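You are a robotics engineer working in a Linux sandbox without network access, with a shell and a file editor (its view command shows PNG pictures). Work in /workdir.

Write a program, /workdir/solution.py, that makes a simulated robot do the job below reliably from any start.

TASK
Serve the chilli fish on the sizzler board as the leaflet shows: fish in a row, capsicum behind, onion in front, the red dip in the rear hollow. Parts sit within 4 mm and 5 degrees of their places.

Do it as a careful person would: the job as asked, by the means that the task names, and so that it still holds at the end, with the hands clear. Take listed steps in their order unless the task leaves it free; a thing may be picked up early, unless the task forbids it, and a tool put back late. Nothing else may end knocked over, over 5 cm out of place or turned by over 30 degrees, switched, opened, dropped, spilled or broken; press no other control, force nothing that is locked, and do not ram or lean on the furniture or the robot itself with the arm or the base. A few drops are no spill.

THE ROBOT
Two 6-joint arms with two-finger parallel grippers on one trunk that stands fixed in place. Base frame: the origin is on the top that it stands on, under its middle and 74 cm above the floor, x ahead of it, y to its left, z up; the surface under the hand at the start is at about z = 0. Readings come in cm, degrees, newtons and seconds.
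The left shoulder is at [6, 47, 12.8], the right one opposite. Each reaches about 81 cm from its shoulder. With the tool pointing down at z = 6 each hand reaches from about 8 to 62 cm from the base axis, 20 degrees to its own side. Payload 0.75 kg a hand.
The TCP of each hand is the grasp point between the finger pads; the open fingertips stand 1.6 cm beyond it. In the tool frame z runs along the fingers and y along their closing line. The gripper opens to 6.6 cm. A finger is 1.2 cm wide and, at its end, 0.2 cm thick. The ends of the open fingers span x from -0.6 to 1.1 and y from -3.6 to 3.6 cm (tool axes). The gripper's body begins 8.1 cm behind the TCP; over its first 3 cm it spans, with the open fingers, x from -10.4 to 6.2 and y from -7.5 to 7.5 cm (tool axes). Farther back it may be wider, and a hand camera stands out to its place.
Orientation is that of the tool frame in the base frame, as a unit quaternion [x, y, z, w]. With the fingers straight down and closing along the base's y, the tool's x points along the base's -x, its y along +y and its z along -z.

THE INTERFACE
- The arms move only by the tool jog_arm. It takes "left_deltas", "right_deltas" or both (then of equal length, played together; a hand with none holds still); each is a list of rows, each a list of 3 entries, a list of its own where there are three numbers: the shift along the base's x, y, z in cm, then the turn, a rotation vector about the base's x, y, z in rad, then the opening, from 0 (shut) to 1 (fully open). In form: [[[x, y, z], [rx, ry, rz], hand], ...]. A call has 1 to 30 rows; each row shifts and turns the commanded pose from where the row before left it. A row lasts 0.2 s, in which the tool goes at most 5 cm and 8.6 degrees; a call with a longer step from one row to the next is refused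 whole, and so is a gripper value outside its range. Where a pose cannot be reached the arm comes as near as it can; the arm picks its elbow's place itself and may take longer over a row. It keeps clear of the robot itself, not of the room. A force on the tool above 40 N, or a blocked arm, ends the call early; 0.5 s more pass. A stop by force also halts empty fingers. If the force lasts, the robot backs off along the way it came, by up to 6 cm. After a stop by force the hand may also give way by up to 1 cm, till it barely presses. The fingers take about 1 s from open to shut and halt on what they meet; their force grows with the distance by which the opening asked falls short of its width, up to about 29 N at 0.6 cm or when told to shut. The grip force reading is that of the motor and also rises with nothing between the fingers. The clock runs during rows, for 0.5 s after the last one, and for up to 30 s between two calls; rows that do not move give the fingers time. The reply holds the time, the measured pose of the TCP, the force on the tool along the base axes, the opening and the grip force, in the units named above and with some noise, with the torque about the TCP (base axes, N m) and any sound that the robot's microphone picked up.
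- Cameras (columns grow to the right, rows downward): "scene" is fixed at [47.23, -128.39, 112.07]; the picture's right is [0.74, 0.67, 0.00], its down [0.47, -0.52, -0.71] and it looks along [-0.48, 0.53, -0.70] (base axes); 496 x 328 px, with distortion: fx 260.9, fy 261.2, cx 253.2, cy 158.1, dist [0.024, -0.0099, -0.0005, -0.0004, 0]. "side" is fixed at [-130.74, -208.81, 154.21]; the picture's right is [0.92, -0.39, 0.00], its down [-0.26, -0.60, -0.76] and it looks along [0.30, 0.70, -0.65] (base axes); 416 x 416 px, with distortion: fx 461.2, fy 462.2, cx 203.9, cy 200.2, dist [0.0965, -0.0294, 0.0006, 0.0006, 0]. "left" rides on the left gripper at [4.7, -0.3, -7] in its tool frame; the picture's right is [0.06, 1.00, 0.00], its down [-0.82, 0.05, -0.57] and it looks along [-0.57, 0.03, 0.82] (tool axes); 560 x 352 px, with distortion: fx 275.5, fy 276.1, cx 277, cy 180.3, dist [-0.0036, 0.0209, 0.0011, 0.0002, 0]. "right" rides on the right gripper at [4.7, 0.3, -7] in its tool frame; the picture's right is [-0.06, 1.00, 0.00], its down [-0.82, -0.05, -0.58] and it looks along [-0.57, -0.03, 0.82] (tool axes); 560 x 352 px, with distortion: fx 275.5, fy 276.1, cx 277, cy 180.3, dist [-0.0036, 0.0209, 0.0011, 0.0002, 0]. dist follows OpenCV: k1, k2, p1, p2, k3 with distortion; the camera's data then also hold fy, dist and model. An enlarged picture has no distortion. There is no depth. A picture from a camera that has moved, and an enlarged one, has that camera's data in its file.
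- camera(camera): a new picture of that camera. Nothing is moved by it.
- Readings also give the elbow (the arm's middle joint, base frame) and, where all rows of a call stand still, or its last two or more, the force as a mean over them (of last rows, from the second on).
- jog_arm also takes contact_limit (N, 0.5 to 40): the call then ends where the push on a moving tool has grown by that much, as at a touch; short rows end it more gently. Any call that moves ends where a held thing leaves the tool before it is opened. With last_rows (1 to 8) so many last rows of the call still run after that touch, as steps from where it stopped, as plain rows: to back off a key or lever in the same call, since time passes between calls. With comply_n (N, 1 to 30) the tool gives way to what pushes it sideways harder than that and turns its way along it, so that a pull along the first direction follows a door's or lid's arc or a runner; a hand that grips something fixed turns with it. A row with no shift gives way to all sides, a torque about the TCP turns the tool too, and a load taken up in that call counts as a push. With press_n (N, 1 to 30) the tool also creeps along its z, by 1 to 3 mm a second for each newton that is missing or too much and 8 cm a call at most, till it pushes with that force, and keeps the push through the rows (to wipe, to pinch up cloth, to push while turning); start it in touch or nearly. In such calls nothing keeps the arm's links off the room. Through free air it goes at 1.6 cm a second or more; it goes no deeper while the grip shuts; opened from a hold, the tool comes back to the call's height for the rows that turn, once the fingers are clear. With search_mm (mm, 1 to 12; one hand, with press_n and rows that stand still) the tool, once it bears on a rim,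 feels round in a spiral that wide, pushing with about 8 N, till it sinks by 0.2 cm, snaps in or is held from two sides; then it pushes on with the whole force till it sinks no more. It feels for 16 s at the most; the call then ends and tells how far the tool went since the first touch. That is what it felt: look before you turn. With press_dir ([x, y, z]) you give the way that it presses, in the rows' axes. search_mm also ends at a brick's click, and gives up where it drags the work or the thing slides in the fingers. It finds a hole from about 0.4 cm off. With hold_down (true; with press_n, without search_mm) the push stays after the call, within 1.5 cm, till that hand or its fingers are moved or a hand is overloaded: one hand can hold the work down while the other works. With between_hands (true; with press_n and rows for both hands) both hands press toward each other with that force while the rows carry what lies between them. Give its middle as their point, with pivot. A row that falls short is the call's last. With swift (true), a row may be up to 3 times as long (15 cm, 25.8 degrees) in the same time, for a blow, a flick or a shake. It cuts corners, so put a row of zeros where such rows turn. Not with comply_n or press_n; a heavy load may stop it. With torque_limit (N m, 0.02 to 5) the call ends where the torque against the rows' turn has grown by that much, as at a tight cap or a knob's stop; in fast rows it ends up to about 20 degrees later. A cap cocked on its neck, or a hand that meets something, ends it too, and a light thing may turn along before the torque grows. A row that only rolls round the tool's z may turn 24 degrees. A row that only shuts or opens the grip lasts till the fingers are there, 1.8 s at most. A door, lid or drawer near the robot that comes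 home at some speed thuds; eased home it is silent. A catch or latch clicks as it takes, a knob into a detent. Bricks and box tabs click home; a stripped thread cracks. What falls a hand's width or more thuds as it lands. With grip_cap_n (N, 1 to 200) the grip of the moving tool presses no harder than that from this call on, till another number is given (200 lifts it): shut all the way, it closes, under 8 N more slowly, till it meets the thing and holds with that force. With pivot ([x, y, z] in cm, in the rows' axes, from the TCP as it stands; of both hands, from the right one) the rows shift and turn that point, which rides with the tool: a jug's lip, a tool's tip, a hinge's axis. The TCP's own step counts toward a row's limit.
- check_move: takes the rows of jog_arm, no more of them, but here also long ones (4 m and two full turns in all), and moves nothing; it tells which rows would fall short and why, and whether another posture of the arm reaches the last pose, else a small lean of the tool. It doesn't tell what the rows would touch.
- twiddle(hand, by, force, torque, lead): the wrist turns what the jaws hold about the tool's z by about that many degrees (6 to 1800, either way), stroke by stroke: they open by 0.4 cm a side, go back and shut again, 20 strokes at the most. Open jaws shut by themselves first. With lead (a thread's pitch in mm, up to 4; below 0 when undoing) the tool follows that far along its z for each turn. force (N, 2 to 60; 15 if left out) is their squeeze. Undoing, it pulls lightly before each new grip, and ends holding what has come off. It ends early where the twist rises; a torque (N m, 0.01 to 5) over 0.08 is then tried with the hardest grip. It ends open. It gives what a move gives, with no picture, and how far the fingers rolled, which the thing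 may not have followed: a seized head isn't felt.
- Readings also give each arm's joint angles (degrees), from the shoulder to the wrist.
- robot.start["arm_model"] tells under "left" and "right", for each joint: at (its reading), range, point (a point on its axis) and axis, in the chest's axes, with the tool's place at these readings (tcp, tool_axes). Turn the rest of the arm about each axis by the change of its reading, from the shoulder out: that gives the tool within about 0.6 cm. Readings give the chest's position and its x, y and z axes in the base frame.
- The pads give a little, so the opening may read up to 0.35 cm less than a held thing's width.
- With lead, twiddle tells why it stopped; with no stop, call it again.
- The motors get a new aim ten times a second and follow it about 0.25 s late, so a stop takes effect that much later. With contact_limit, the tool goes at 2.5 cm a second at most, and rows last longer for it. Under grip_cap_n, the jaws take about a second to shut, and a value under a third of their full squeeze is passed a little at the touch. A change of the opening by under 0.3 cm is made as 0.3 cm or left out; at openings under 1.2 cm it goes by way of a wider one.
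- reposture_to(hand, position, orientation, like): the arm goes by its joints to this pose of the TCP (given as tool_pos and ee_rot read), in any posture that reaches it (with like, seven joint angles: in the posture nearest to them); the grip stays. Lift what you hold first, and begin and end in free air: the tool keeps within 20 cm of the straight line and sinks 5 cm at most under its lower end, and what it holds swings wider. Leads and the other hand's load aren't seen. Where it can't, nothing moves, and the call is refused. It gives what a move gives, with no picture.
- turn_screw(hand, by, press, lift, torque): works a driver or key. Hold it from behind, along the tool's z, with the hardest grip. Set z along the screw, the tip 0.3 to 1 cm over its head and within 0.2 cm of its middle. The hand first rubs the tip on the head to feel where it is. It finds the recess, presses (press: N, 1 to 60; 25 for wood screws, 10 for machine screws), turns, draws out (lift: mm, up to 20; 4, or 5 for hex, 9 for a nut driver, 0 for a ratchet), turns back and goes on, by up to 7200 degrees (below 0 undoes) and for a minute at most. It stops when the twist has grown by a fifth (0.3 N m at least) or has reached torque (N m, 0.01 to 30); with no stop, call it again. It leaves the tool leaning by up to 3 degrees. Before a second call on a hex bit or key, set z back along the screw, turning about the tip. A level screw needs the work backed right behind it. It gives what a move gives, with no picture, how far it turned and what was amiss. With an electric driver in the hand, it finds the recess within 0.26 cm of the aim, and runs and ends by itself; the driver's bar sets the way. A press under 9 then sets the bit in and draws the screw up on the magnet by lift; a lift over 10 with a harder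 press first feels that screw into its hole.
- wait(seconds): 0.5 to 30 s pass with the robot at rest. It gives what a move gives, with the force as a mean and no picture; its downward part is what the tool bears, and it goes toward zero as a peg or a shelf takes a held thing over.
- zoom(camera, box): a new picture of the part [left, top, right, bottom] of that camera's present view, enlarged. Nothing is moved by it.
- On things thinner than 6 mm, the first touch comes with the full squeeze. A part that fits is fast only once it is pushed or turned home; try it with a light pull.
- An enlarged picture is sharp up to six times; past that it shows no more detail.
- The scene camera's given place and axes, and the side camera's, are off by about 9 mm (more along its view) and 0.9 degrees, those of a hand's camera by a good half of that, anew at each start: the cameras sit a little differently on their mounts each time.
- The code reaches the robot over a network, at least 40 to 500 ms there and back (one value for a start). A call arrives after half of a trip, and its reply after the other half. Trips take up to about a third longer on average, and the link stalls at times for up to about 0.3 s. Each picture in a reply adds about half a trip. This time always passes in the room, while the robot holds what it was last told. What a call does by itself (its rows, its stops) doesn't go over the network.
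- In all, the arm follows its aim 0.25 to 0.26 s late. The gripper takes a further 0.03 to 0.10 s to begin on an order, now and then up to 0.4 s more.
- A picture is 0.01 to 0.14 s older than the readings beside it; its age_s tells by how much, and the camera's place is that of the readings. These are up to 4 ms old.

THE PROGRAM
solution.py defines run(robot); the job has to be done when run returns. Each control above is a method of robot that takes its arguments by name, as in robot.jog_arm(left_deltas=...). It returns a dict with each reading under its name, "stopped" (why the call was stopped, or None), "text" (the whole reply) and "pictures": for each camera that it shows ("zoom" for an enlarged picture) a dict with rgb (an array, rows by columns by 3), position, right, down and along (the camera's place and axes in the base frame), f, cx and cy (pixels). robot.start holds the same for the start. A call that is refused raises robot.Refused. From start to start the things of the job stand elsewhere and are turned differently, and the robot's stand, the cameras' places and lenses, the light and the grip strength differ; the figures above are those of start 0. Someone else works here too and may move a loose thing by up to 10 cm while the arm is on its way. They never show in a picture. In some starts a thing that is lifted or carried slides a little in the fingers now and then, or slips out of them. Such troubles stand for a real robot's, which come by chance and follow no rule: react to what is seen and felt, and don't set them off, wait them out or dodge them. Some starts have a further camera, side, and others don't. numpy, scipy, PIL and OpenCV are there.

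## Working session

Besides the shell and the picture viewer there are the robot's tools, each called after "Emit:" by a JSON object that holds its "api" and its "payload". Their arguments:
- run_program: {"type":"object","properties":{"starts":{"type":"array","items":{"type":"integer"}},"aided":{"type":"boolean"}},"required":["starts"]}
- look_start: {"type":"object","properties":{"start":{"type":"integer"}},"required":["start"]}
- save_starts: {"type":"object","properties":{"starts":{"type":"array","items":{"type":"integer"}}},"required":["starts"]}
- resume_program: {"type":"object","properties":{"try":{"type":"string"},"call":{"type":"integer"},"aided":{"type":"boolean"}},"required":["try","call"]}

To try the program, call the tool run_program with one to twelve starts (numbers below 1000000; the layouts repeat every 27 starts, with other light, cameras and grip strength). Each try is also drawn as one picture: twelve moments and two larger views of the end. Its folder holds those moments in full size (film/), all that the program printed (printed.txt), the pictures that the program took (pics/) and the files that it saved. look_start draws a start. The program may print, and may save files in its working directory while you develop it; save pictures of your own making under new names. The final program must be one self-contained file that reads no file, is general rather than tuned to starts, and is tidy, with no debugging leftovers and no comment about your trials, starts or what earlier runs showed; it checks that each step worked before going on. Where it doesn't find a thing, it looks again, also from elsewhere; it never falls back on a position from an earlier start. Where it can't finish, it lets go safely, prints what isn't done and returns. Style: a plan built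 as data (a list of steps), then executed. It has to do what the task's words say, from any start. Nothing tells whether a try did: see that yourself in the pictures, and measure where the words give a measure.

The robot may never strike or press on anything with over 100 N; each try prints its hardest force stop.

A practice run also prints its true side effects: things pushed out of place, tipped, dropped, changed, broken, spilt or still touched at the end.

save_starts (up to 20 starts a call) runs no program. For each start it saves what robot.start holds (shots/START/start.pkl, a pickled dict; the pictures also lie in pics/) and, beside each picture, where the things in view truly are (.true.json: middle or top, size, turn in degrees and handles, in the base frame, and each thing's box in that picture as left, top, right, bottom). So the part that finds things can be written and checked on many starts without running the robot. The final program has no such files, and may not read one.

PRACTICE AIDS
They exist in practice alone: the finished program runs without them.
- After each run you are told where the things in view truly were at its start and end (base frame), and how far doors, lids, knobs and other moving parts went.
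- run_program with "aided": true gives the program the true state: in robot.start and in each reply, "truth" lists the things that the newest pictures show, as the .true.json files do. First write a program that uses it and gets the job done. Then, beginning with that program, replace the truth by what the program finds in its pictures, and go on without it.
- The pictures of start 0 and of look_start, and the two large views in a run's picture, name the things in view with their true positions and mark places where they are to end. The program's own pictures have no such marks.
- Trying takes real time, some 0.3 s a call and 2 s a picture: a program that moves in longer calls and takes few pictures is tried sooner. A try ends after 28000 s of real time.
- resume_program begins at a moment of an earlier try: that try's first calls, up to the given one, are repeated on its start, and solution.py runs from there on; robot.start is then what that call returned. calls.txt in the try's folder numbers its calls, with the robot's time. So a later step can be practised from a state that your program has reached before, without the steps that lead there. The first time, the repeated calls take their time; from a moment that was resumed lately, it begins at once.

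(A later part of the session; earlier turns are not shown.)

View /workdir/pics/m.png

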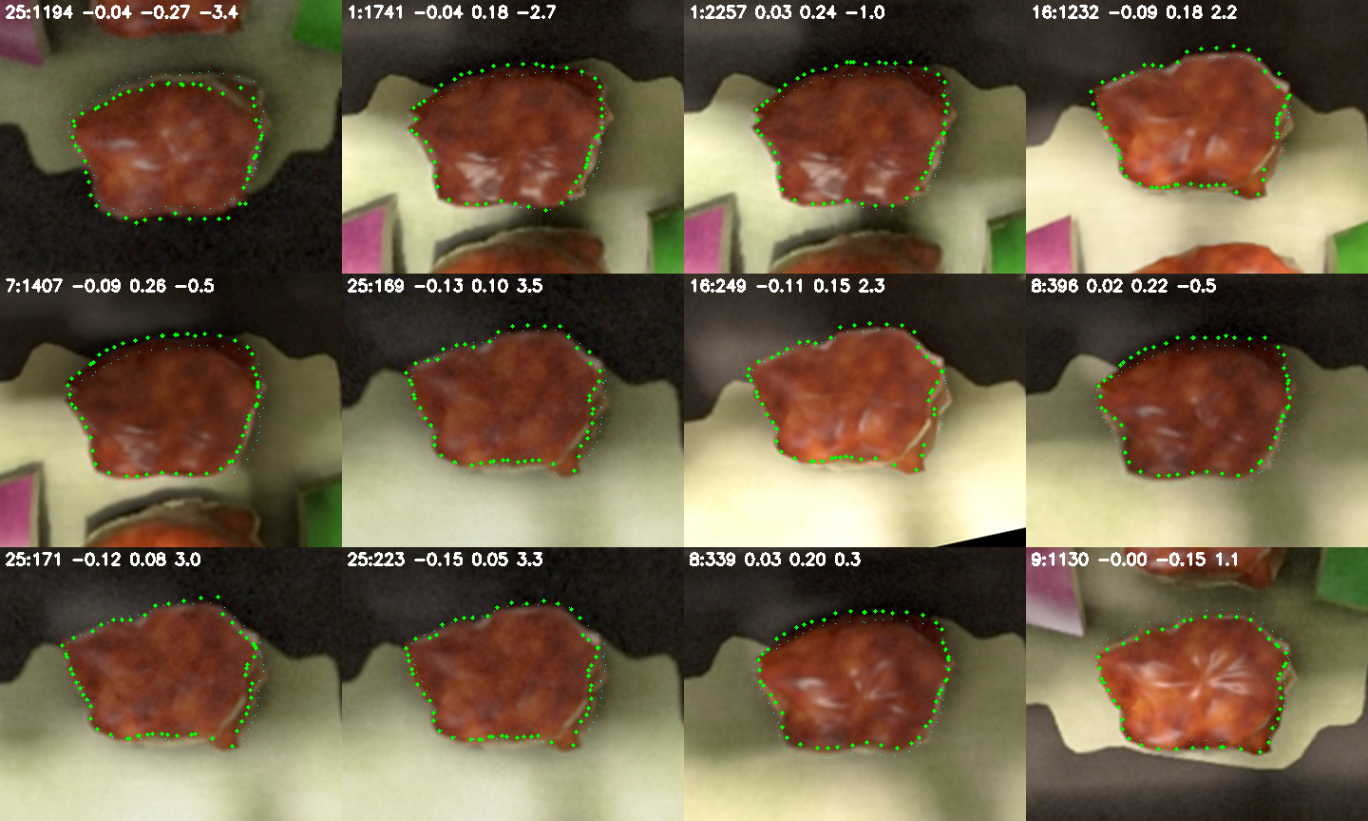

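```bash
cd /workdir; wc -l src/*.py; cat src/10_geom.py src/20_arm.py
```

```text
   95 src/10_geom.py
  188 src/20_arm.py
  196 src/30_view.py
  177 src/40_shapes.py
  115 src/45_sight.py
   68 src/50_calib.py
  125 src/55_kinds.py
  175 src/60_scene.py
   80 src/65_route.py
  382 src/70_work.py
   26 src/80_plan.py
 1627 total
import collections
import contextlib
import copy

import cv2
import numpy as np
from scipy import ndimage
from scipy.spatial.transform import Rotation


# ------------------------------------------------------------------ geometry
# Poses are 4 x 4 matrices in cm; yaws are in degrees.

UP = np.array([0.0, 0.0, 1.0])
DOWN = np.diag([-1.0, 1.0, -1.0])


def turn(rotvec):
    return cv2.Rodrigues(np.asarray(rotvec, float))[0]


def rotvec_of(matrix):
    return Rotation.from_matrix(matrix[:3, :3]).as_rotvec()


def pose(position=(0, 0, 0), rotation=np.eye(3)):
    result = np.eye(4)
    result[:3, :3], result[:3, 3] = rotation, position
    return result


def flat(x=0.0, y=0.0, z=0.0, yaw=0.0):
    """The pose of something that stands level."""
    return pose((x, y, z), turn(UP * np.radians(yaw)))


def inverse(frame):
    return pose(-frame[:3, :3].T @ frame[:3, 3], frame[:3, :3].T)


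def place(frame, points):
    return np.asarray(points, float) @ frame[:3, :3].T + frame[:3, 3]


def moved(frames, shift):
    result = np.array(frames)
    result[..., :3, 3] += shift
    return result


def offset(frame, goal):
    """Shift and rotation vector from one pose to another, along the base axes."""
    return np.r_[goal[:3, 3] - frame[:3, 3], cv2.Rodrigues(goal[:3, :3] @ frame[:3, :3].T)[0].ravel()]


def apart(first, second):
    """The level distance between two poses."""
    return np.linalg.norm(first[:2, 3] - second[:2, 3])


def shifted(frame, step):
    """A pose moved by a shift and a rotation vector about its origin, both along the base axes."""
    return pose(frame[:3, 3] + step[:3], turn(step[3:]) @ frame[:3, :3])


def yaw_of(frame):
    return np.degrees(np.arctan2(frame[1, 0] - frame[0, 1], frame[0, 0] + frame[1, 1]))


def tilt_of(frame):
    return np.degrees(np.arccos(np.clip(frame[2, 2], -1, 1)))


def levelled(frame, pivot):
    """A pose set level by turning it about one of its points."""
    return flat(*place(frame, pivot), yaw_of(frame)) @ pose(-np.asarray(pivot, float))


def wrap(angle, period=360.0):
    return (angle + period / 2) % period - period / 2


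def unit(vectors):
    return vectors / (np.linalg.norm(vectors, axis=-1, keepdims=True) + 1e-12)


def at_height(points, z):
    return np.c_[points, np.zeros(len(points)) + z]


def tool_pose(position, yaw=0.0, lean=0.0):
    """Fingers down, the camera looking toward yaw; lean tips the fingers that way."""
    return pose(position, turn(UP * np.radians(yaw)) @ turn([0, -np.radians(lean), 0]) @ DOWN)


# ------------------------------------------------------------------ the arms

JOINTS = [0, 1, 3, 4, 5, 6]
FULL_GAP = 6.6
FULL_SPAN = 59.3
STILL = [[0, 0, 0], [0, 0, 0]]


class Trouble(Exception):
    """A step did not work; the message says why."""


def camera_pose(picture):
    axes = np.transpose([picture["right"], picture["down"], picture["along"]])
    return pose(picture["position"], Rotation.from_matrix(axes).as_matrix())


class Arm:
    """One arm. Its pose follows from the readings, the calibrated joint bias and the drift seen on the spot."""

    def __init__(self, robot, side):
        self.robot, self.side = robot, side
        self.sign = 1 if side == "left" else -1
        model = robot.start["arm_model"][side]
        chest = np.array(robot.start["chest position"], float)
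        self.rest = np.radians(model["at"])[JOINTS]
        self.range = np.radians(model["range"])[JOINTS]
        self.points = np.array(model["point"])[JOINTS] + chest
        self.axes = unit(np.array(model["axis"], float)[JOINTS])
        self.tool = pose(model["tcp"] + chest, Rotation.from_matrix(np.transpose(model["tool_axes"])).as_matrix())
        self.shoulder = self.points[1]
        self.upper, self.fore, self.hand = np.linalg.norm(
            np.diff([*self.points[[1, 2, 4]], self.tool[:3, 3]], axis=0), axis=1)
        self.bias = np.zeros(6)
        self.drift = np.eye(4)
        self.slack = np.zeros(6)
        self.grip = 1.0
        self.read(robot.start)
        self.given_mount = inverse(self.pose) @ camera_pose(robot.start["pictures"][side])
        self.mount = self.given_mount

    def forward(self, q):
        """The tool's pose, and a point and the axis of each joint."""
        frame, points, axes = np.eye(4), [], []
        for point, axis, angle in zip(self.points, self.axes, q - self.rest):
            points.append(frame[:3, :3] @ point + frame[:3, 3])
            axes.append(frame[:3, :3] @ axis)
            rotation = turn(axis * angle)
            frame = frame @ pose(point - rotation @ point, rotation)
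        return frame @ self.tool, np.array(points), np.array(axes)

    def solve(self, goal, q):
        """Joint angles for a pose, and whether they reach it within the joints' limits."""
        q = np.array(q, float)
        for _ in range(40):
            frame, points, axes = self.forward(q)
            error = offset(frame, goal) * [1, 1, 1, 20, 20, 20]
            if np.abs(error).max() < 1e-3:
                break
            jacobian = np.vstack([np.cross(axes, frame[:3, 3] - points).T, 20 * axes.T])
            step = np.linalg.solve(jacobian.T @ jacobian + 0.05 * np.eye(6), jacobian.T @ error)
            q += step * min(1, 0.3 / np.abs(step).max())
        return q, np.minimum(q - self.range[:, 0], self.range[:, 1] - q).min() > 0.01 and np.abs(error).max() < 0.03

    def behind(self, tools, distance):
        """The point that lies so far up the hand, seen from the shoulder."""
        return tools[..., :3, 3] - distance * tools[..., :3, 2] - self.shoulder

    def wrist(self, tools):
        """For poses: how far the wrist is from the shoulder, and by how many degrees it is bent and rolled."""
        wrist = self.behind(tools, self.hand)
        span = np.linalg.norm(wrist, axis=-1, keepdims=True)
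        bend = np.arccos(np.clip((span ** 2 + self.fore ** 2 - self.upper ** 2) / (2 * span * self.fore), -1, 1))
        slope = np.arcsin(wrist[..., 2:] / span) - bend
        forearm = np.concatenate([unit(wrist[..., :2]) * np.cos(slope), np.sin(slope)], -1)
        x, y, z = np.moveaxis((forearm[..., None] * tools[..., :3, :3]).sum(-2), -1, 0)
        return span[..., 0], np.degrees(np.arccos(np.clip(z, -1, 1))), np.degrees(np.arctan2(-y, -x))

    def strain(self, tools):
        """How near poses are to the edge of the reach: 0 well inside, 1 at the edge, infinite beyond."""
        span, pitch, roll = self.wrist(tools)
        near = 15.3 + 2.7 * np.minimum(1, 2 * np.abs(np.sin(np.radians(roll))))
        body = np.linalg.norm(self.behind(tools, 9)[..., :2], axis=-1)
        worst = np.max([1 + (span - FULL_SPAN) / 5, 1 + (pitch - 119) / 14, 1 + (20 - pitch) / 15,
                        1 + (np.abs(roll) - 160) / 20, 1 + (near - body) / 3], axis=0)
        return np.where(worst > 1, np.inf, np.maximum(worst, 0) ** 2)

    def drawn_in(self, tool):
        """A pose moved toward the shoulder or away from it till the arm reaches it."""
        wrist, body = self.behind(tool, self.hand), self.behind(tool, 9)
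        outward = max(18 - np.hypot(*body[:2]), 0) - max(np.linalg.norm(wrist) - FULL_SPAN, 0) * 1.1
        return moved(tool, outward * unit(body * [1, 1, 0]))

    def bearing(self, tool, distance=0):
        x, y, _ = self.behind(tool, distance)
        return np.degrees(np.arctan2(y, x))

    def way(self, goal, step):
        """Poses along the straight way to a pose, turning the way round that the wrist can."""
        ends = self.pose, goal
        rough = [self.bearing(tool, self.hand) + self.wrist(tool)[2] for tool in ends]
        yaws = [yaw + wrap(yaw_of(tool @ pose(rotation=DOWN)) - yaw) for tool, yaw in zip(ends, rough)]
        leans = [rotvec_of(inverse(tool_pose(UP, yaw)) @ tool) for tool, yaw in zip(ends, yaws)]
        rolls = [yaw - self.bearing(tool) for tool, yaw in zip(ends, yaws)]
        spots = [tool[:3, 3] for tool in ends]
        angle = abs(yaws[1] - yaws[0]) + np.degrees(np.linalg.norm(leans[1] - leans[0]))
        count = int(np.ceil(max(np.linalg.norm(spots[1] - spots[0]) / step, angle / min(6.0, 3 * step), 1)))
        tools = []
        for share in np.arange(count + 1) / count:
            spot, roll, lean = (a + share * (b - a) for a, b in (spots, rolls, leans))
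            tools.append(tool_pose(spot, roll + self.bearing(pose(spot))) @ pose(rotation=turn(lean)))
        return tools

    def read(self, reply):
        side = self.side
        read = pose(reply[side + "_tool_pos"], Rotation.from_quat(reply[side + "_ee_rot"]).as_matrix())
        self.reading = self.solve(read, np.radians(reply[side + "_joint angles"])[JOINTS])[0]
        self.gap = reply[side + "_finger_gap"]
        self.force = np.array(reply[side + "_contact_force"])
        self.reply = reply

    @property
    def pose(self):
        return self.drift @ self.forward(self.reading + self.bias)[0]

    def send(self, rows, **options):
        reply = self.robot.jog_arm(**{self.side + "_deltas": rows}, **options)
        self.read(reply)
        return reply["stopped"]

    def dead_band(self, q):
        """By how much the command leads each joint in the middle of its dead band, and half that band's width."""
        reach = np.hypot(*(self.forward(q)[1][4] - self.shoulder)[:2])
        return (np.radians([0, -0.1 - 0.025 * reach, -0.45, 0, 0, 0]),
                np.radians([0.12, 0.18 + 0.02 * reach, 0.36, 0.06, 0.12, 0.14]))

    def follow(self, tools, rest=1):
        """Passes through poses, leading each joint by its friction, then stands still for some rows."""
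        before, slack, run, rows = self.reading, self.slack, np.zeros(6), []
        sag, band = self.dead_band(before)
        aim = self.forward(before + sag + slack * band)[0]
        for tool in tools:
            q, reached = self.solve(inverse(self.drift) @ tool, before + self.bias)
            if not reached:
                raise Trouble("a pose is out of the %s arm's reach" % self.side)
            q -= self.bias
            push = np.clip((q - before) / np.radians(0.08), -1, 1)
            slack = slack + np.abs(push) * (np.sign(push) - slack)
            run = np.where(run * push > -1e-9, run, 0) + q - before
            sag, band = self.dead_band(q)
            step = offset(aim, self.forward(q + sag + slack * band)[0])
            pieces = int(max(np.linalg.norm(step[:3]) / 4.8, np.linalg.norm(step[3:]) / 0.145)) + 1
            rows += [[list(step[:3] / pieces), list(step[3:] / pieces), self.grip]] * pieces
            aim, before = shifted(aim, step), q
        rows += [STILL + [self.grip]] * rest
        for first in range(0, len(rows), 30):
            stopped = self.send(rows[first:first + 30])
            if stopped:
                self.slack = np.ones(6) * [0, 1, 1, 0, 0, 0]
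                raise Trouble("the %s arm was stopped (%s)" % (self.side, stopped))
        excess = self.reading - before
        run = np.degrees(run + excess)
        self.slack = np.where((run * slack > 0.15) | (np.abs(run) > 1), np.sign(run), np.clip(slack - excess / band, -1, 1))

    def miss(self, goal):
        return np.abs(offset(self.pose, goal) * [1, 1, 1, 6, 6, 6]).max()

    def go(self, goal, step=3.0, within=1.0, tries=4):
        """Moves straight to a pose, by step cm a row, and goes on till it is within so many cm."""
        for _ in range(tries):
            self.follow(self.way(goal, step)[1:], 1 if within > 0.3 else 4)
            if self.miss(goal) < within:
                return
        if self.miss(goal) > within + 0.5:
            raise Trouble("the %s hand does not get where it should" % self.side)

    def set_gap(self, gap, **options):
        self.grip = float(np.clip(gap / FULL_GAP, 0, 1))
        self.send([STILL + [self.grip]] * 3, **options)

    def open(self):
        if self.grip < 1:
            self.set_gap(FULL_GAP)

    def look(self):
        return View(self.robot.camera(camera=self.side)["pictures"][self.side], self)
```

```bash
cd /workdir; cat src/30_view.py src/40_shapes.py
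```

```text
# ------------------------------------------------------------------ pictures

# One shut finger in the tool frame: up its outer edge, the tip's corners, up its inner edge.
FINGER = np.array([[1.595, 1.715, -2.027], [0.916, 0.1, 1.473], [0.916, 0, 1.473],
                   [-0.073, 0, 1.473], [-2.318, 0.626, -4.527]])
KNUCKLE = np.array([[2.3, 0.15, -3.85], [2.3, 9.0, -3.85], [0.5, 9.0, -5.5], [0.5, 0.15, -5.5]])


def finger_points(points, gap, side):
    return (points + [0, gap / 2, 0]) * [1, side, 1]


def ramp(values, low, high):
    return np.clip((values - low) / (high - low), 0, 1)


def sample(image, pixels, outside=None):
    options = {"mode": "nearest"} if outside is None else {"cval": outside}
    return ndimage.map_coordinates(image, [pixels[..., 1], pixels[..., 0]], np.float32, order=1, **options)


class View:
    """A hand camera's picture without distortion, with the camera's place and colour maps."""

    def __init__(self, picture, arm):
        self.arm, self.gap = arm, arm.gap
        self.focal, self.centre = picture["f"], np.array([picture["cx"], picture["cy"]])
        lens = np.array([[self.focal, 0, self.centre[0]], [0, picture.get("fy", self.focal), self.centre[1]], [0, 0, 1]])
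        ideal = lens.copy()
        ideal[1, 1] = self.focal
        self.size = picture["rgb"].shape[1::-1]
        maps = cv2.initUndistortRectifyMap(lens, np.array(picture.get("dist", [0] * 5), float), None, ideal,
                                           self.size, cv2.CV_32FC1)
        rgb = cv2.remap(np.ascontiguousarray(picture["rgb"]), *maps, cv2.INTER_LINEAR, borderMode=cv2.BORDER_REPLICATE)
        self.pixels = rgb
        self.reading = arm.solve(camera_pose(picture) @ inverse(arm.given_mount), arm.reading)[0]
        self.maps = {}
        self.update()

    def update(self):
        """Takes up the arm's present calibration and drift."""
        self.tool = self.arm.drift @ self.arm.forward(self.reading + self.arm.bias)[0]
        self.frame = self.tool @ self.arm.mount
        mask = np.zeros(self.size[::-1], np.uint8)
        for side in (1, -1):
            edge = self.project(place(self.tool, finger_points(FINGER, self.gap, side)))
            outline = [edge[1] + 9 * (edge[0] - edge[1]), *edge[1:4], edge[3] + 9 * (edge[4] - edge[3])]
            cv2.fillPoly(mask, [np.int32(outline)], 1)
            cv2.fillPoly(mask, [np.int32(self.project(place(self.tool, finger_points(KNUCKLE, self.gap, side))))], 1)
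        self.hidden = cv2.dilate(mask, np.ones((7, 7), np.uint8))

    @property
    def eye(self):
        return self.frame[:3, 3]

    def local(self, points):
        return (points - self.eye) @ self.frame[:3, :3]

    def project(self, points):
        local = self.local(points)
        return local[..., :2] / np.maximum(local[..., 2:], 0.5) * self.focal + self.centre

    def ground(self, pixels, z):
        """Where the rays through pixels meet the level z."""
        flat_rays = (np.asarray(pixels, float) - self.centre) / self.focal
        rays = flat_rays @ self.frame[:3, :2].T + self.frame[:3, 2]
        return self.eye + rays * ((z - self.eye[2]) / np.minimum(rays[..., 2:], -0.02))

    def sees(self, points):
        return sample(self.hidden, self.project(points), 1) < 0.5

    def slope(self, points, normals):
        """How fast the pixels of points move along their normals as the points move."""
        local = self.local(points)
        depth = np.maximum(local[:, 2:], 0.5)
        rates = np.c_[normals, -(normals * local[:, :2]).sum(1, keepdims=True) / depth] * self.focal / depth
        return rates @ self.frame[:3, :3].T

    def normals(self, points, tangents):
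        """Unit vectors in the picture across an edge: outward, for an outline that runs anticlockwise."""
        along = unit(self.project(points + 0.01 * tangents) - self.project(points))
        return np.c_[-along[:, 1], along[:, 0]]

    def colour(self, name):
        if name not in self.maps:
            self.maps = {name: np.float32(COLOURS[name](Tones(self)))}
        return self.maps[name]


class Tones:
    """The ratios of a view's colours, which do not change with brightness."""

    def __init__(self, view):
        self.rgb, self.hidden = cv2.GaussianBlur(np.float32(view.pixels), (0, 0), 0.8), view.hidden
        red, green, blue = cv2.split(np.log(self.rgb + 8))
        self.warm = red - blue                                  # follows the colour of the light
        self.pink = red - green + 0.6 * (blue - green)          # hardly depends on it
        self.yellow = green - blue
        self.light = green


def wood_map(tones):
    """Warmer than the table top, which is what the palest part of a picture shows."""
    lit = (tones.hidden < 0.5) & (tones.light > np.log(50)) & (tones.light < np.log(245)) & (np.abs(tones.pink) < 0.2)
    pale = np.clip(np.percentile(tones.warm[lit], 12), 0.1, 0.5) if lit.sum() > 500 else 0.3
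    return 1.5 * ramp(tones.warm, pale, pale + 0.8) * ramp(tones.pink, -0.3, -0.15)


def closed(field, size=9):
    """Fills the streaks that highlights cut into a colour."""
    kernel = cv2.getStructuringElement(cv2.MORPH_ELLIPSE, (size, size))
    return cv2.morphologyEx(field, cv2.MORPH_CLOSE, kernel)


def hue_map(tones, weights, low):
    """A weighted sum of red, green and blue, as a share of the most that is near."""
    field = tones.rgb @ np.float32(weights)
    most = cv2.blur(cv2.dilate(field, np.ones((31, 31), np.uint8)), (31, 31))
    return closed(ramp(field / np.maximum(most, 15), low, 0.85))


def deep_map(field):
    """Much lower than what lies round it."""
    return ramp(closed(field, 61) - field, 0.4, 0.8)


def steel_map(tones):
    """Darker than the table top, and less warm than wood."""
    return -1.2 * ramp(tones.warm, 0.45, 1.05) - np.log(tones.rgb[..., 0] + 8)


def tray_map(tones):
    """Less warm than what lies round it."""
    warm = np.clip(tones.warm, -0.1, 0.6)
    return ramp(cv2.GaussianBlur(warm, (0, 0), 12) - cv2.GaussianBlur(warm, (0, 0), 1.5), -0.025, 0.025)


def band(values, low, high, soft=0.05):
    return ramp(values, low - soft, low + soft) * ramp(-values, -high - soft, -high + soft)


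COLOURS = {
    # Maps that fall off sharply at a thing's edge.
    "wood": wood_map,
    "pale": lambda tones: ramp(-cv2.GaussianBlur(tones.warm, (0, 0), 1), -0.65, 0) * 5,
    "dark": lambda tones: ramp(-tones.rgb.max(2), -140, 0) * 1.5,
    "red": lambda tones: hue_map(tones, (1, -1.6, 0.6), -0.1),
    "purple": lambda tones: hue_map(tones, (0.6, -1.4, 0.8), 0.1),
    "green": lambda tones: hue_map(tones, (-1, 1, 0), 0.1),
    "bright red": lambda tones: ramp(tones.pink, 0.5, 0.95),
    "flesh": lambda tones: closed(tones.yellow, 7) * 2,
    "leaf": lambda tones: ramp(tones.rgb[..., 1], 0, 200) * 1.5 * ramp(-tones.pink, -0.15, 0.0),
    "steel": steel_map,
    "light": lambda tones: tones.light,
    # Maps that tell the kinds of things apart.
    "is wood": lambda tones: ramp(wood_map(tones), 0, 0.85),
    "is tray": tray_map,
    "is leaf": lambda tones: band(tones.pink, -0.7, -0.08, 0.03),
    "is fish": lambda tones: closed(ramp(tones.pink, 0.25, 0.35) * ramp(tones.yellow, 0.0, 0.1), 5),
    "is capsicum": lambda tones: closed(ramp(-tones.pink, 0.7, 0.9), 5),
    "is onion": lambda tones: closed(ramp(tones.pink, 0.35, 0.5) * ramp(-tones.yellow, -0.05, 0.05), 5),
    "is chilli": lambda tones: ramp(tones.pink, 0.7, 0.85) * ramp(tones.yellow, 0.0, 0.1),
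    "is soy": lambda tones: deep_map(tones.light) * band(tones.pink, 0.1, 0.45),
    "is lime": lambda tones: closed(band(tones.pink, -1.0, -0.12, 0.03), 5),
    "is handle": lambda tones: deep_map(-steel_map(tones)) * band(tones.pink, -0.15, 0.15),
    "is cloth": lambda tones: ramp(tones.yellow, 0.6, 0.8) * band(tones.pink, -0.7, 0.2),
}


def find_edges(view, field, points, normals, reach, blocked=None):
    """Seeks where a map falls off along the normals. Gives which points are in view, which were found, and where."""
    pixels = view.project(points)
    steps = np.arange(-reach - 1, reach + 1.01, 0.5)
    lines = pixels[:, None] + steps[:, None] * normals[:, None]
    covered = sample(view.hidden if blocked is None else blocked, lines, 1) > 0.05
    fall = -np.gradient(sample(field, lines), axis=1) * 2
    fall[ndimage.maximum_filter1d(covered, 3, axis=1)] = 0
    best = (fall * (1 - 0.5 * np.abs(steps) / (reach + 1))).argmax(1)
    rows = np.arange(len(best))
    peak = fall[rows, best]
    weights = np.clip(fall - 0.5 * peak[:, None], 0, None) * (np.abs(steps - steps[best, None]) < 3)
    shift = (weights * steps).sum(1) / (weights.sum(1) + 1e-9)
    near_cover = ndimage.maximum_filter1d(covered, 7, axis=1)
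    visible = ~near_cover[:, len(steps) // 2]
    found = (peak > 0.06) & ~near_cover[rows, best] & (best > 0) & (best < len(steps) - 1)
    return visible, found, pixels + shift[:, None] * normals


def robust_step(jacobian, errors, scale, prior_errors, prior_sigma):
    """One Gauss-Newton step that discounts pixel errors beyond scale and keeps near a prior."""
    weights = 1 / (1 + (errors / scale) ** 2) / max(scale, 1.5) ** 2
    stiffness = 1 / np.asarray(prior_sigma, float) ** 2
    normal = jacobian.T @ (jacobian * weights[:, None]) + np.diag(stiffness)
    return -np.linalg.solve(normal, jacobian.T @ (weights * errors) + stiffness * prior_errors)


# ------------------------------------------------------------------ shapes
# Each shape's origin lies under its middle. outline() tells what a view should show of its edge:
# points of the shape, and their outward normals in the picture. Its fringe is by how many pixels
# its colour reaches beyond that edge.

def table(text, columns):
    return np.array(text.split(), float).reshape(-1, columns) / 100


def circle(radius, count=48):
    angles = np.linspace(0, 2 * np.pi, count + 1)
    return radius * np.c_[np.cos(angles), np.sin(angles)]


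def resample(polygon, spacing):
    """Evenly spaced points round a polygon, and their tangents."""
    closed = np.vstack([polygon, polygon[:1]])
    way = np.r_[0, np.cumsum(np.linalg.norm(np.diff(closed, axis=0), axis=1))]
    marks = np.arange(spacing / 2, way[-1], spacing)
    before, points, after = (np.transpose([np.interp((marks + shift) % way[-1], way, axis) for axis in closed.T])
                             for shift in (-0.1, 0, 0.1))
    return points, unit(after - before)


def rounded_box(length, width, radius):
    arcs = [circle(radius, 32)[8 * k:8 * k + 9] + [x * (length / 2 - radius), y * (width / 2 - radius)]
            for k, (x, y) in enumerate(((1, 1), (-1, 1), (-1, -1), (1, -1)))]
    return np.vstack(arcs)


def block(x, y, z):
    return np.stack(np.meshgrid(x, y, z), -1).reshape(-1, 3).astype(float)


def toward_eye(points, eye, z):
    """Where the lines from points to the eye pass the level z."""
    return points + (eye - points) * ((z - points[:, 2:]) / (eye[2] - points[:, 2:]))


class Patch:
    """A level patch of one colour."""

    def __init__(self, polygon, z, colour, spacing=0.5, fringe=0.0):
        points, tangents = resample(polygon, spacing)
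        self.points, self.tangents = at_height(points, z), at_height(tangents, 0)
        self.colour, self.fringe = colour, fringe

    def shown(self, eye):
        return self.points, self.tangents

    def outline(self, view, frame):
        points, tangents = self.shown(place(inverse(frame), view.eye))
        return points, view.normals(place(frame, points), tangents @ frame[:3, :3].T)


class Slab(Patch):
    """An upright slab: of a side that faces the camera, the lower edge bounds it."""

    def shown(self, eye):
        facing = ((eye - self.points) * np.cross(self.tangents, UP)).sum(1) > 0
        return self.points * np.where(facing[:, None], [1, 1, 0], 1), self.tangents


class Leaf(Patch):
    """The cabbage leaf, as far as the dish's wall lets it show."""

    def shown(self, eye):
        clear = (np.abs(toward_eye(self.points, eye, 2.0)[:, :2]) < [11.0, 6.6]).all(1)
        return self.points[clear], self.tangents[clear]


class Dip(Patch):
    """The surface of a dip, as far as it shows through the mouth of its glass."""
    radius, level, top = 2.43, 2.5, 3.4

    def __init__(self, mouth, colour, fringe):
        super().__init__(circle(self.radius), self.level, colour, 0.3, fringe)
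        self.mouth, self.rim = mouth, Patch(circle(mouth), self.top, colour, 0.3)

    def shown(self, eye):
        far = np.hypot(*toward_eye(self.points, eye, self.top)[:, :2].T) < self.mouth
        near = np.hypot(*toward_eye(self.rim.points, eye, self.level)[:, :2].T) < self.radius
        return np.r_[self.points[far], self.rim.points[near]], np.r_[self.tangents[far], self.rim.tangents[near]]


class Skin:
    """A curved surface of one colour: a grid whose rows run anticlockwise and follow each other upward."""

    def __init__(self, grid, colour, fringe):
        self.points, self.colour, self.fringe = np.reshape(grid, (-1, 3)), colour, fringe
        index = np.arange(len(self.points)).reshape(np.shape(grid)[:2])
        self.faces = np.stack([index[:-1, :-1], index[:-1, 1:], index[1:, 1:], index[1:, :-1]], -1).reshape(-1, 4)

    def outline(self, view, frame):
        pixels, count = np.clip(view.project(place(frame, self.points)), -2000, 2000), len(self.points)
        first, second = (pixels[self.faces[:, k + 2]] - pixels[self.faces[:, k]] for k in (0, 1))
        faces = self.faces[first[:, 0] * second[:, 1] < first[:, 1] * second[:, 0]]
        mask = np.zeros(view.size[::-1], np.uint8)
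        for corners in np.int32(np.round(pixels * 16))[faces]:
            cv2.fillConvexPoly(mask, corners, 1, shift=4)
        start, end = faces.ravel(), np.roll(faces, -1, 1).ravel()
        along = pixels[end] - pixels[start]
        normals = unit(along @ [[0, 1], [-1, 0]])
        keep = ~np.isin(start * count + end, end * count + start) & (np.linalg.norm(along, axis=1) > 0.5)
        keep &= sample(mask, (pixels[start] + pixels[end]) / 2 + 2 * normals, 0) == 0
        return (self.points[start[keep]] + self.points[end[keep]]) / 2, normals[keep]


# A fish piece's radii as shares of an ellipsoid's: 40 round each of 8 latitudes.
FISH_RADII = table("""
    113 120 123 132 138 130 122 120 117 111 104 102 100 101 104 109 115 117 115 114
    111 115 118 114 117 120 121 116 106 109 115 113 114 120 134 132 120 114 110 106
     97 107 112 114 128 125 116 112 104  98  95  95  92  95  98 100 101 101 100 100
     97  97  97 100 104 105 106 104  98  95  98 100 104 117 125 120 113 105 100  96
     87  92  99 101 105 105 100  98  92  90  90  91  91  93  93  93  97  98  97  94
     89  88  88  90  94  99  98  99  91  88  90  93  97 120 123 106 103  99  93  90
     86  86  92  96  98  97  94  95  92  93  93  96  93  92  94  95  98 100  99 102
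     96  90  91  89  98 106 104 103  96  90  92  93  95  99 104 101  95  93  91  87
     87  89  94 100 102 100 100 102 102 102  99  98  91  97 100 101 104 116 113 104
    102  94  94  93 100 114 118 114 108  96  98 100 104 106 103 102  98  95  92  87
     95 102 108 111 109 110 115 120 113 108 107 104  96 100 102 104 110 114 121 119
    103 100  99  99 101 107 110 110 110 104  99 102 109 113 111 105 102 100  98  96
    111 113 115 120 122 126 125 121 115 108 102  99  97 101 105 108 113 118 123 121
    111 109 107 106 104 102 103 103 105 106 102  99 102 107 109 107 109 109 109 110
    105 106 107 108 109 110 110 109 107 104 102 100  98  99 101 103 105 107 110 109
    106 104 103 102 101 100 100 101 102 102 101 100 101 102 103 102 103 104 104 105
""", 40)

LEAF_EDGE = table("""
     927 -309   918 -192   940 -117   974   83   984  205   959  244   891  303   884  323   882  373   869  394
     847  407   737  427   716  447   690  490   646  510   465  507   315  534   160  544  -176  540  -292  525
    -431  494  -638  497  -667  487  -731  441  -860  427  -885  417  -899  398  -894  306  -942  243  -956  198
    -890 -172  -898 -209  -927 -272  -932 -307  -911 -341  -845 -383  -828 -447  -802 -470  -755 -478  -633 -471
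    -595 -478  -518 -509  -463 -517  -152 -497   177 -504   406 -532   488 -533   545 -520   627 -486   731 -479
     776 -469   798 -448   804 -390   812 -376   900 -338
""", 2)


def fish_skin():
    latitudes = np.radians([-42, -28, -12, 4, 19, 33, 48, 66, 90])
    radii = np.pad(np.r_[FISH_RADII, np.full((1, 40), 0.95)], ((0, 0), (0, 1)), "wrap")
    sphere = np.array([at_height(circle(np.cos(angle), 40), np.sin(angle)) for angle in latitudes])
    return Skin(sphere * radii[..., None] * [2.3, 1.55, 1.22] + [0.01, 0.04, 1.22], "red", -1.0)


CHUNK_CORNERS = np.array([[-1.23, -0.93], [1.21, -1.23], [-1.905, 0.99], [1.905, 1.23]])


def chunk_skin(colour, fringe):
    """The skin of a vegetable chunk arches over its four corners."""
    narrow, wide = (np.linspace(*ends, 13) for ends in (CHUNK_CORNERS[:2], CHUNK_CORNERS[2:]))
    arch = 1.705 - 0.885 * np.linspace(-1, 1, 13) ** 2
    return Skin([at_height(row, arch) for row in np.linspace(narrow, wide, 8)], colour, fringe)


class Spoon:
    """Its handle stands out on a pale ground. On the board its sides mirror the wood, and the bowl stands out."""
    colour, fringe = "steel", 0.5

    def __init__(self):
        square = resample(np.array([[-20, -4], [20, -4], [20, 4], [-20, 4]]), 2)[0] / [20, 4]
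        square = np.vstack([square, square[:1]])
        profile = (0.08, 0), (0, 0.2), (0, 1.22), (0.15, 1.42), (0.665, 1.42)
        self.handle = Skin([at_height(square * [4.335 - inset, 0.665 - inset] + [5.035, 0], z) for inset, z in profile],
                           self.colour, self.fringe)
        self.top = Patch(rounded_box(8.65, 1.23, 0.2) + [4.96, 0], 1.25, self.colour, 0.4)
        self.bowl = Patch(circle(1.0)[3:-3] * [2.8, 2.0] + [-6.63, 0], 1.2, self.colour, 0.4)

    def outline(self, view, frame):
        parts = (self.top, self.bowl) if frame[2, 3] > 0.9 else (self.handle,)
        return [np.vstack(rows) for rows in zip(*(part.outline(view, frame) for part in parts))]


BOARD_SHAPE = Slab(rounded_box(36.6, 22.0, 1.3), 2.0, "wood")
BOWL_SHAPE = Patch(circle(1.0) * [2.7, 1.9] + [-6.7, 0], 1.0, "light")
```

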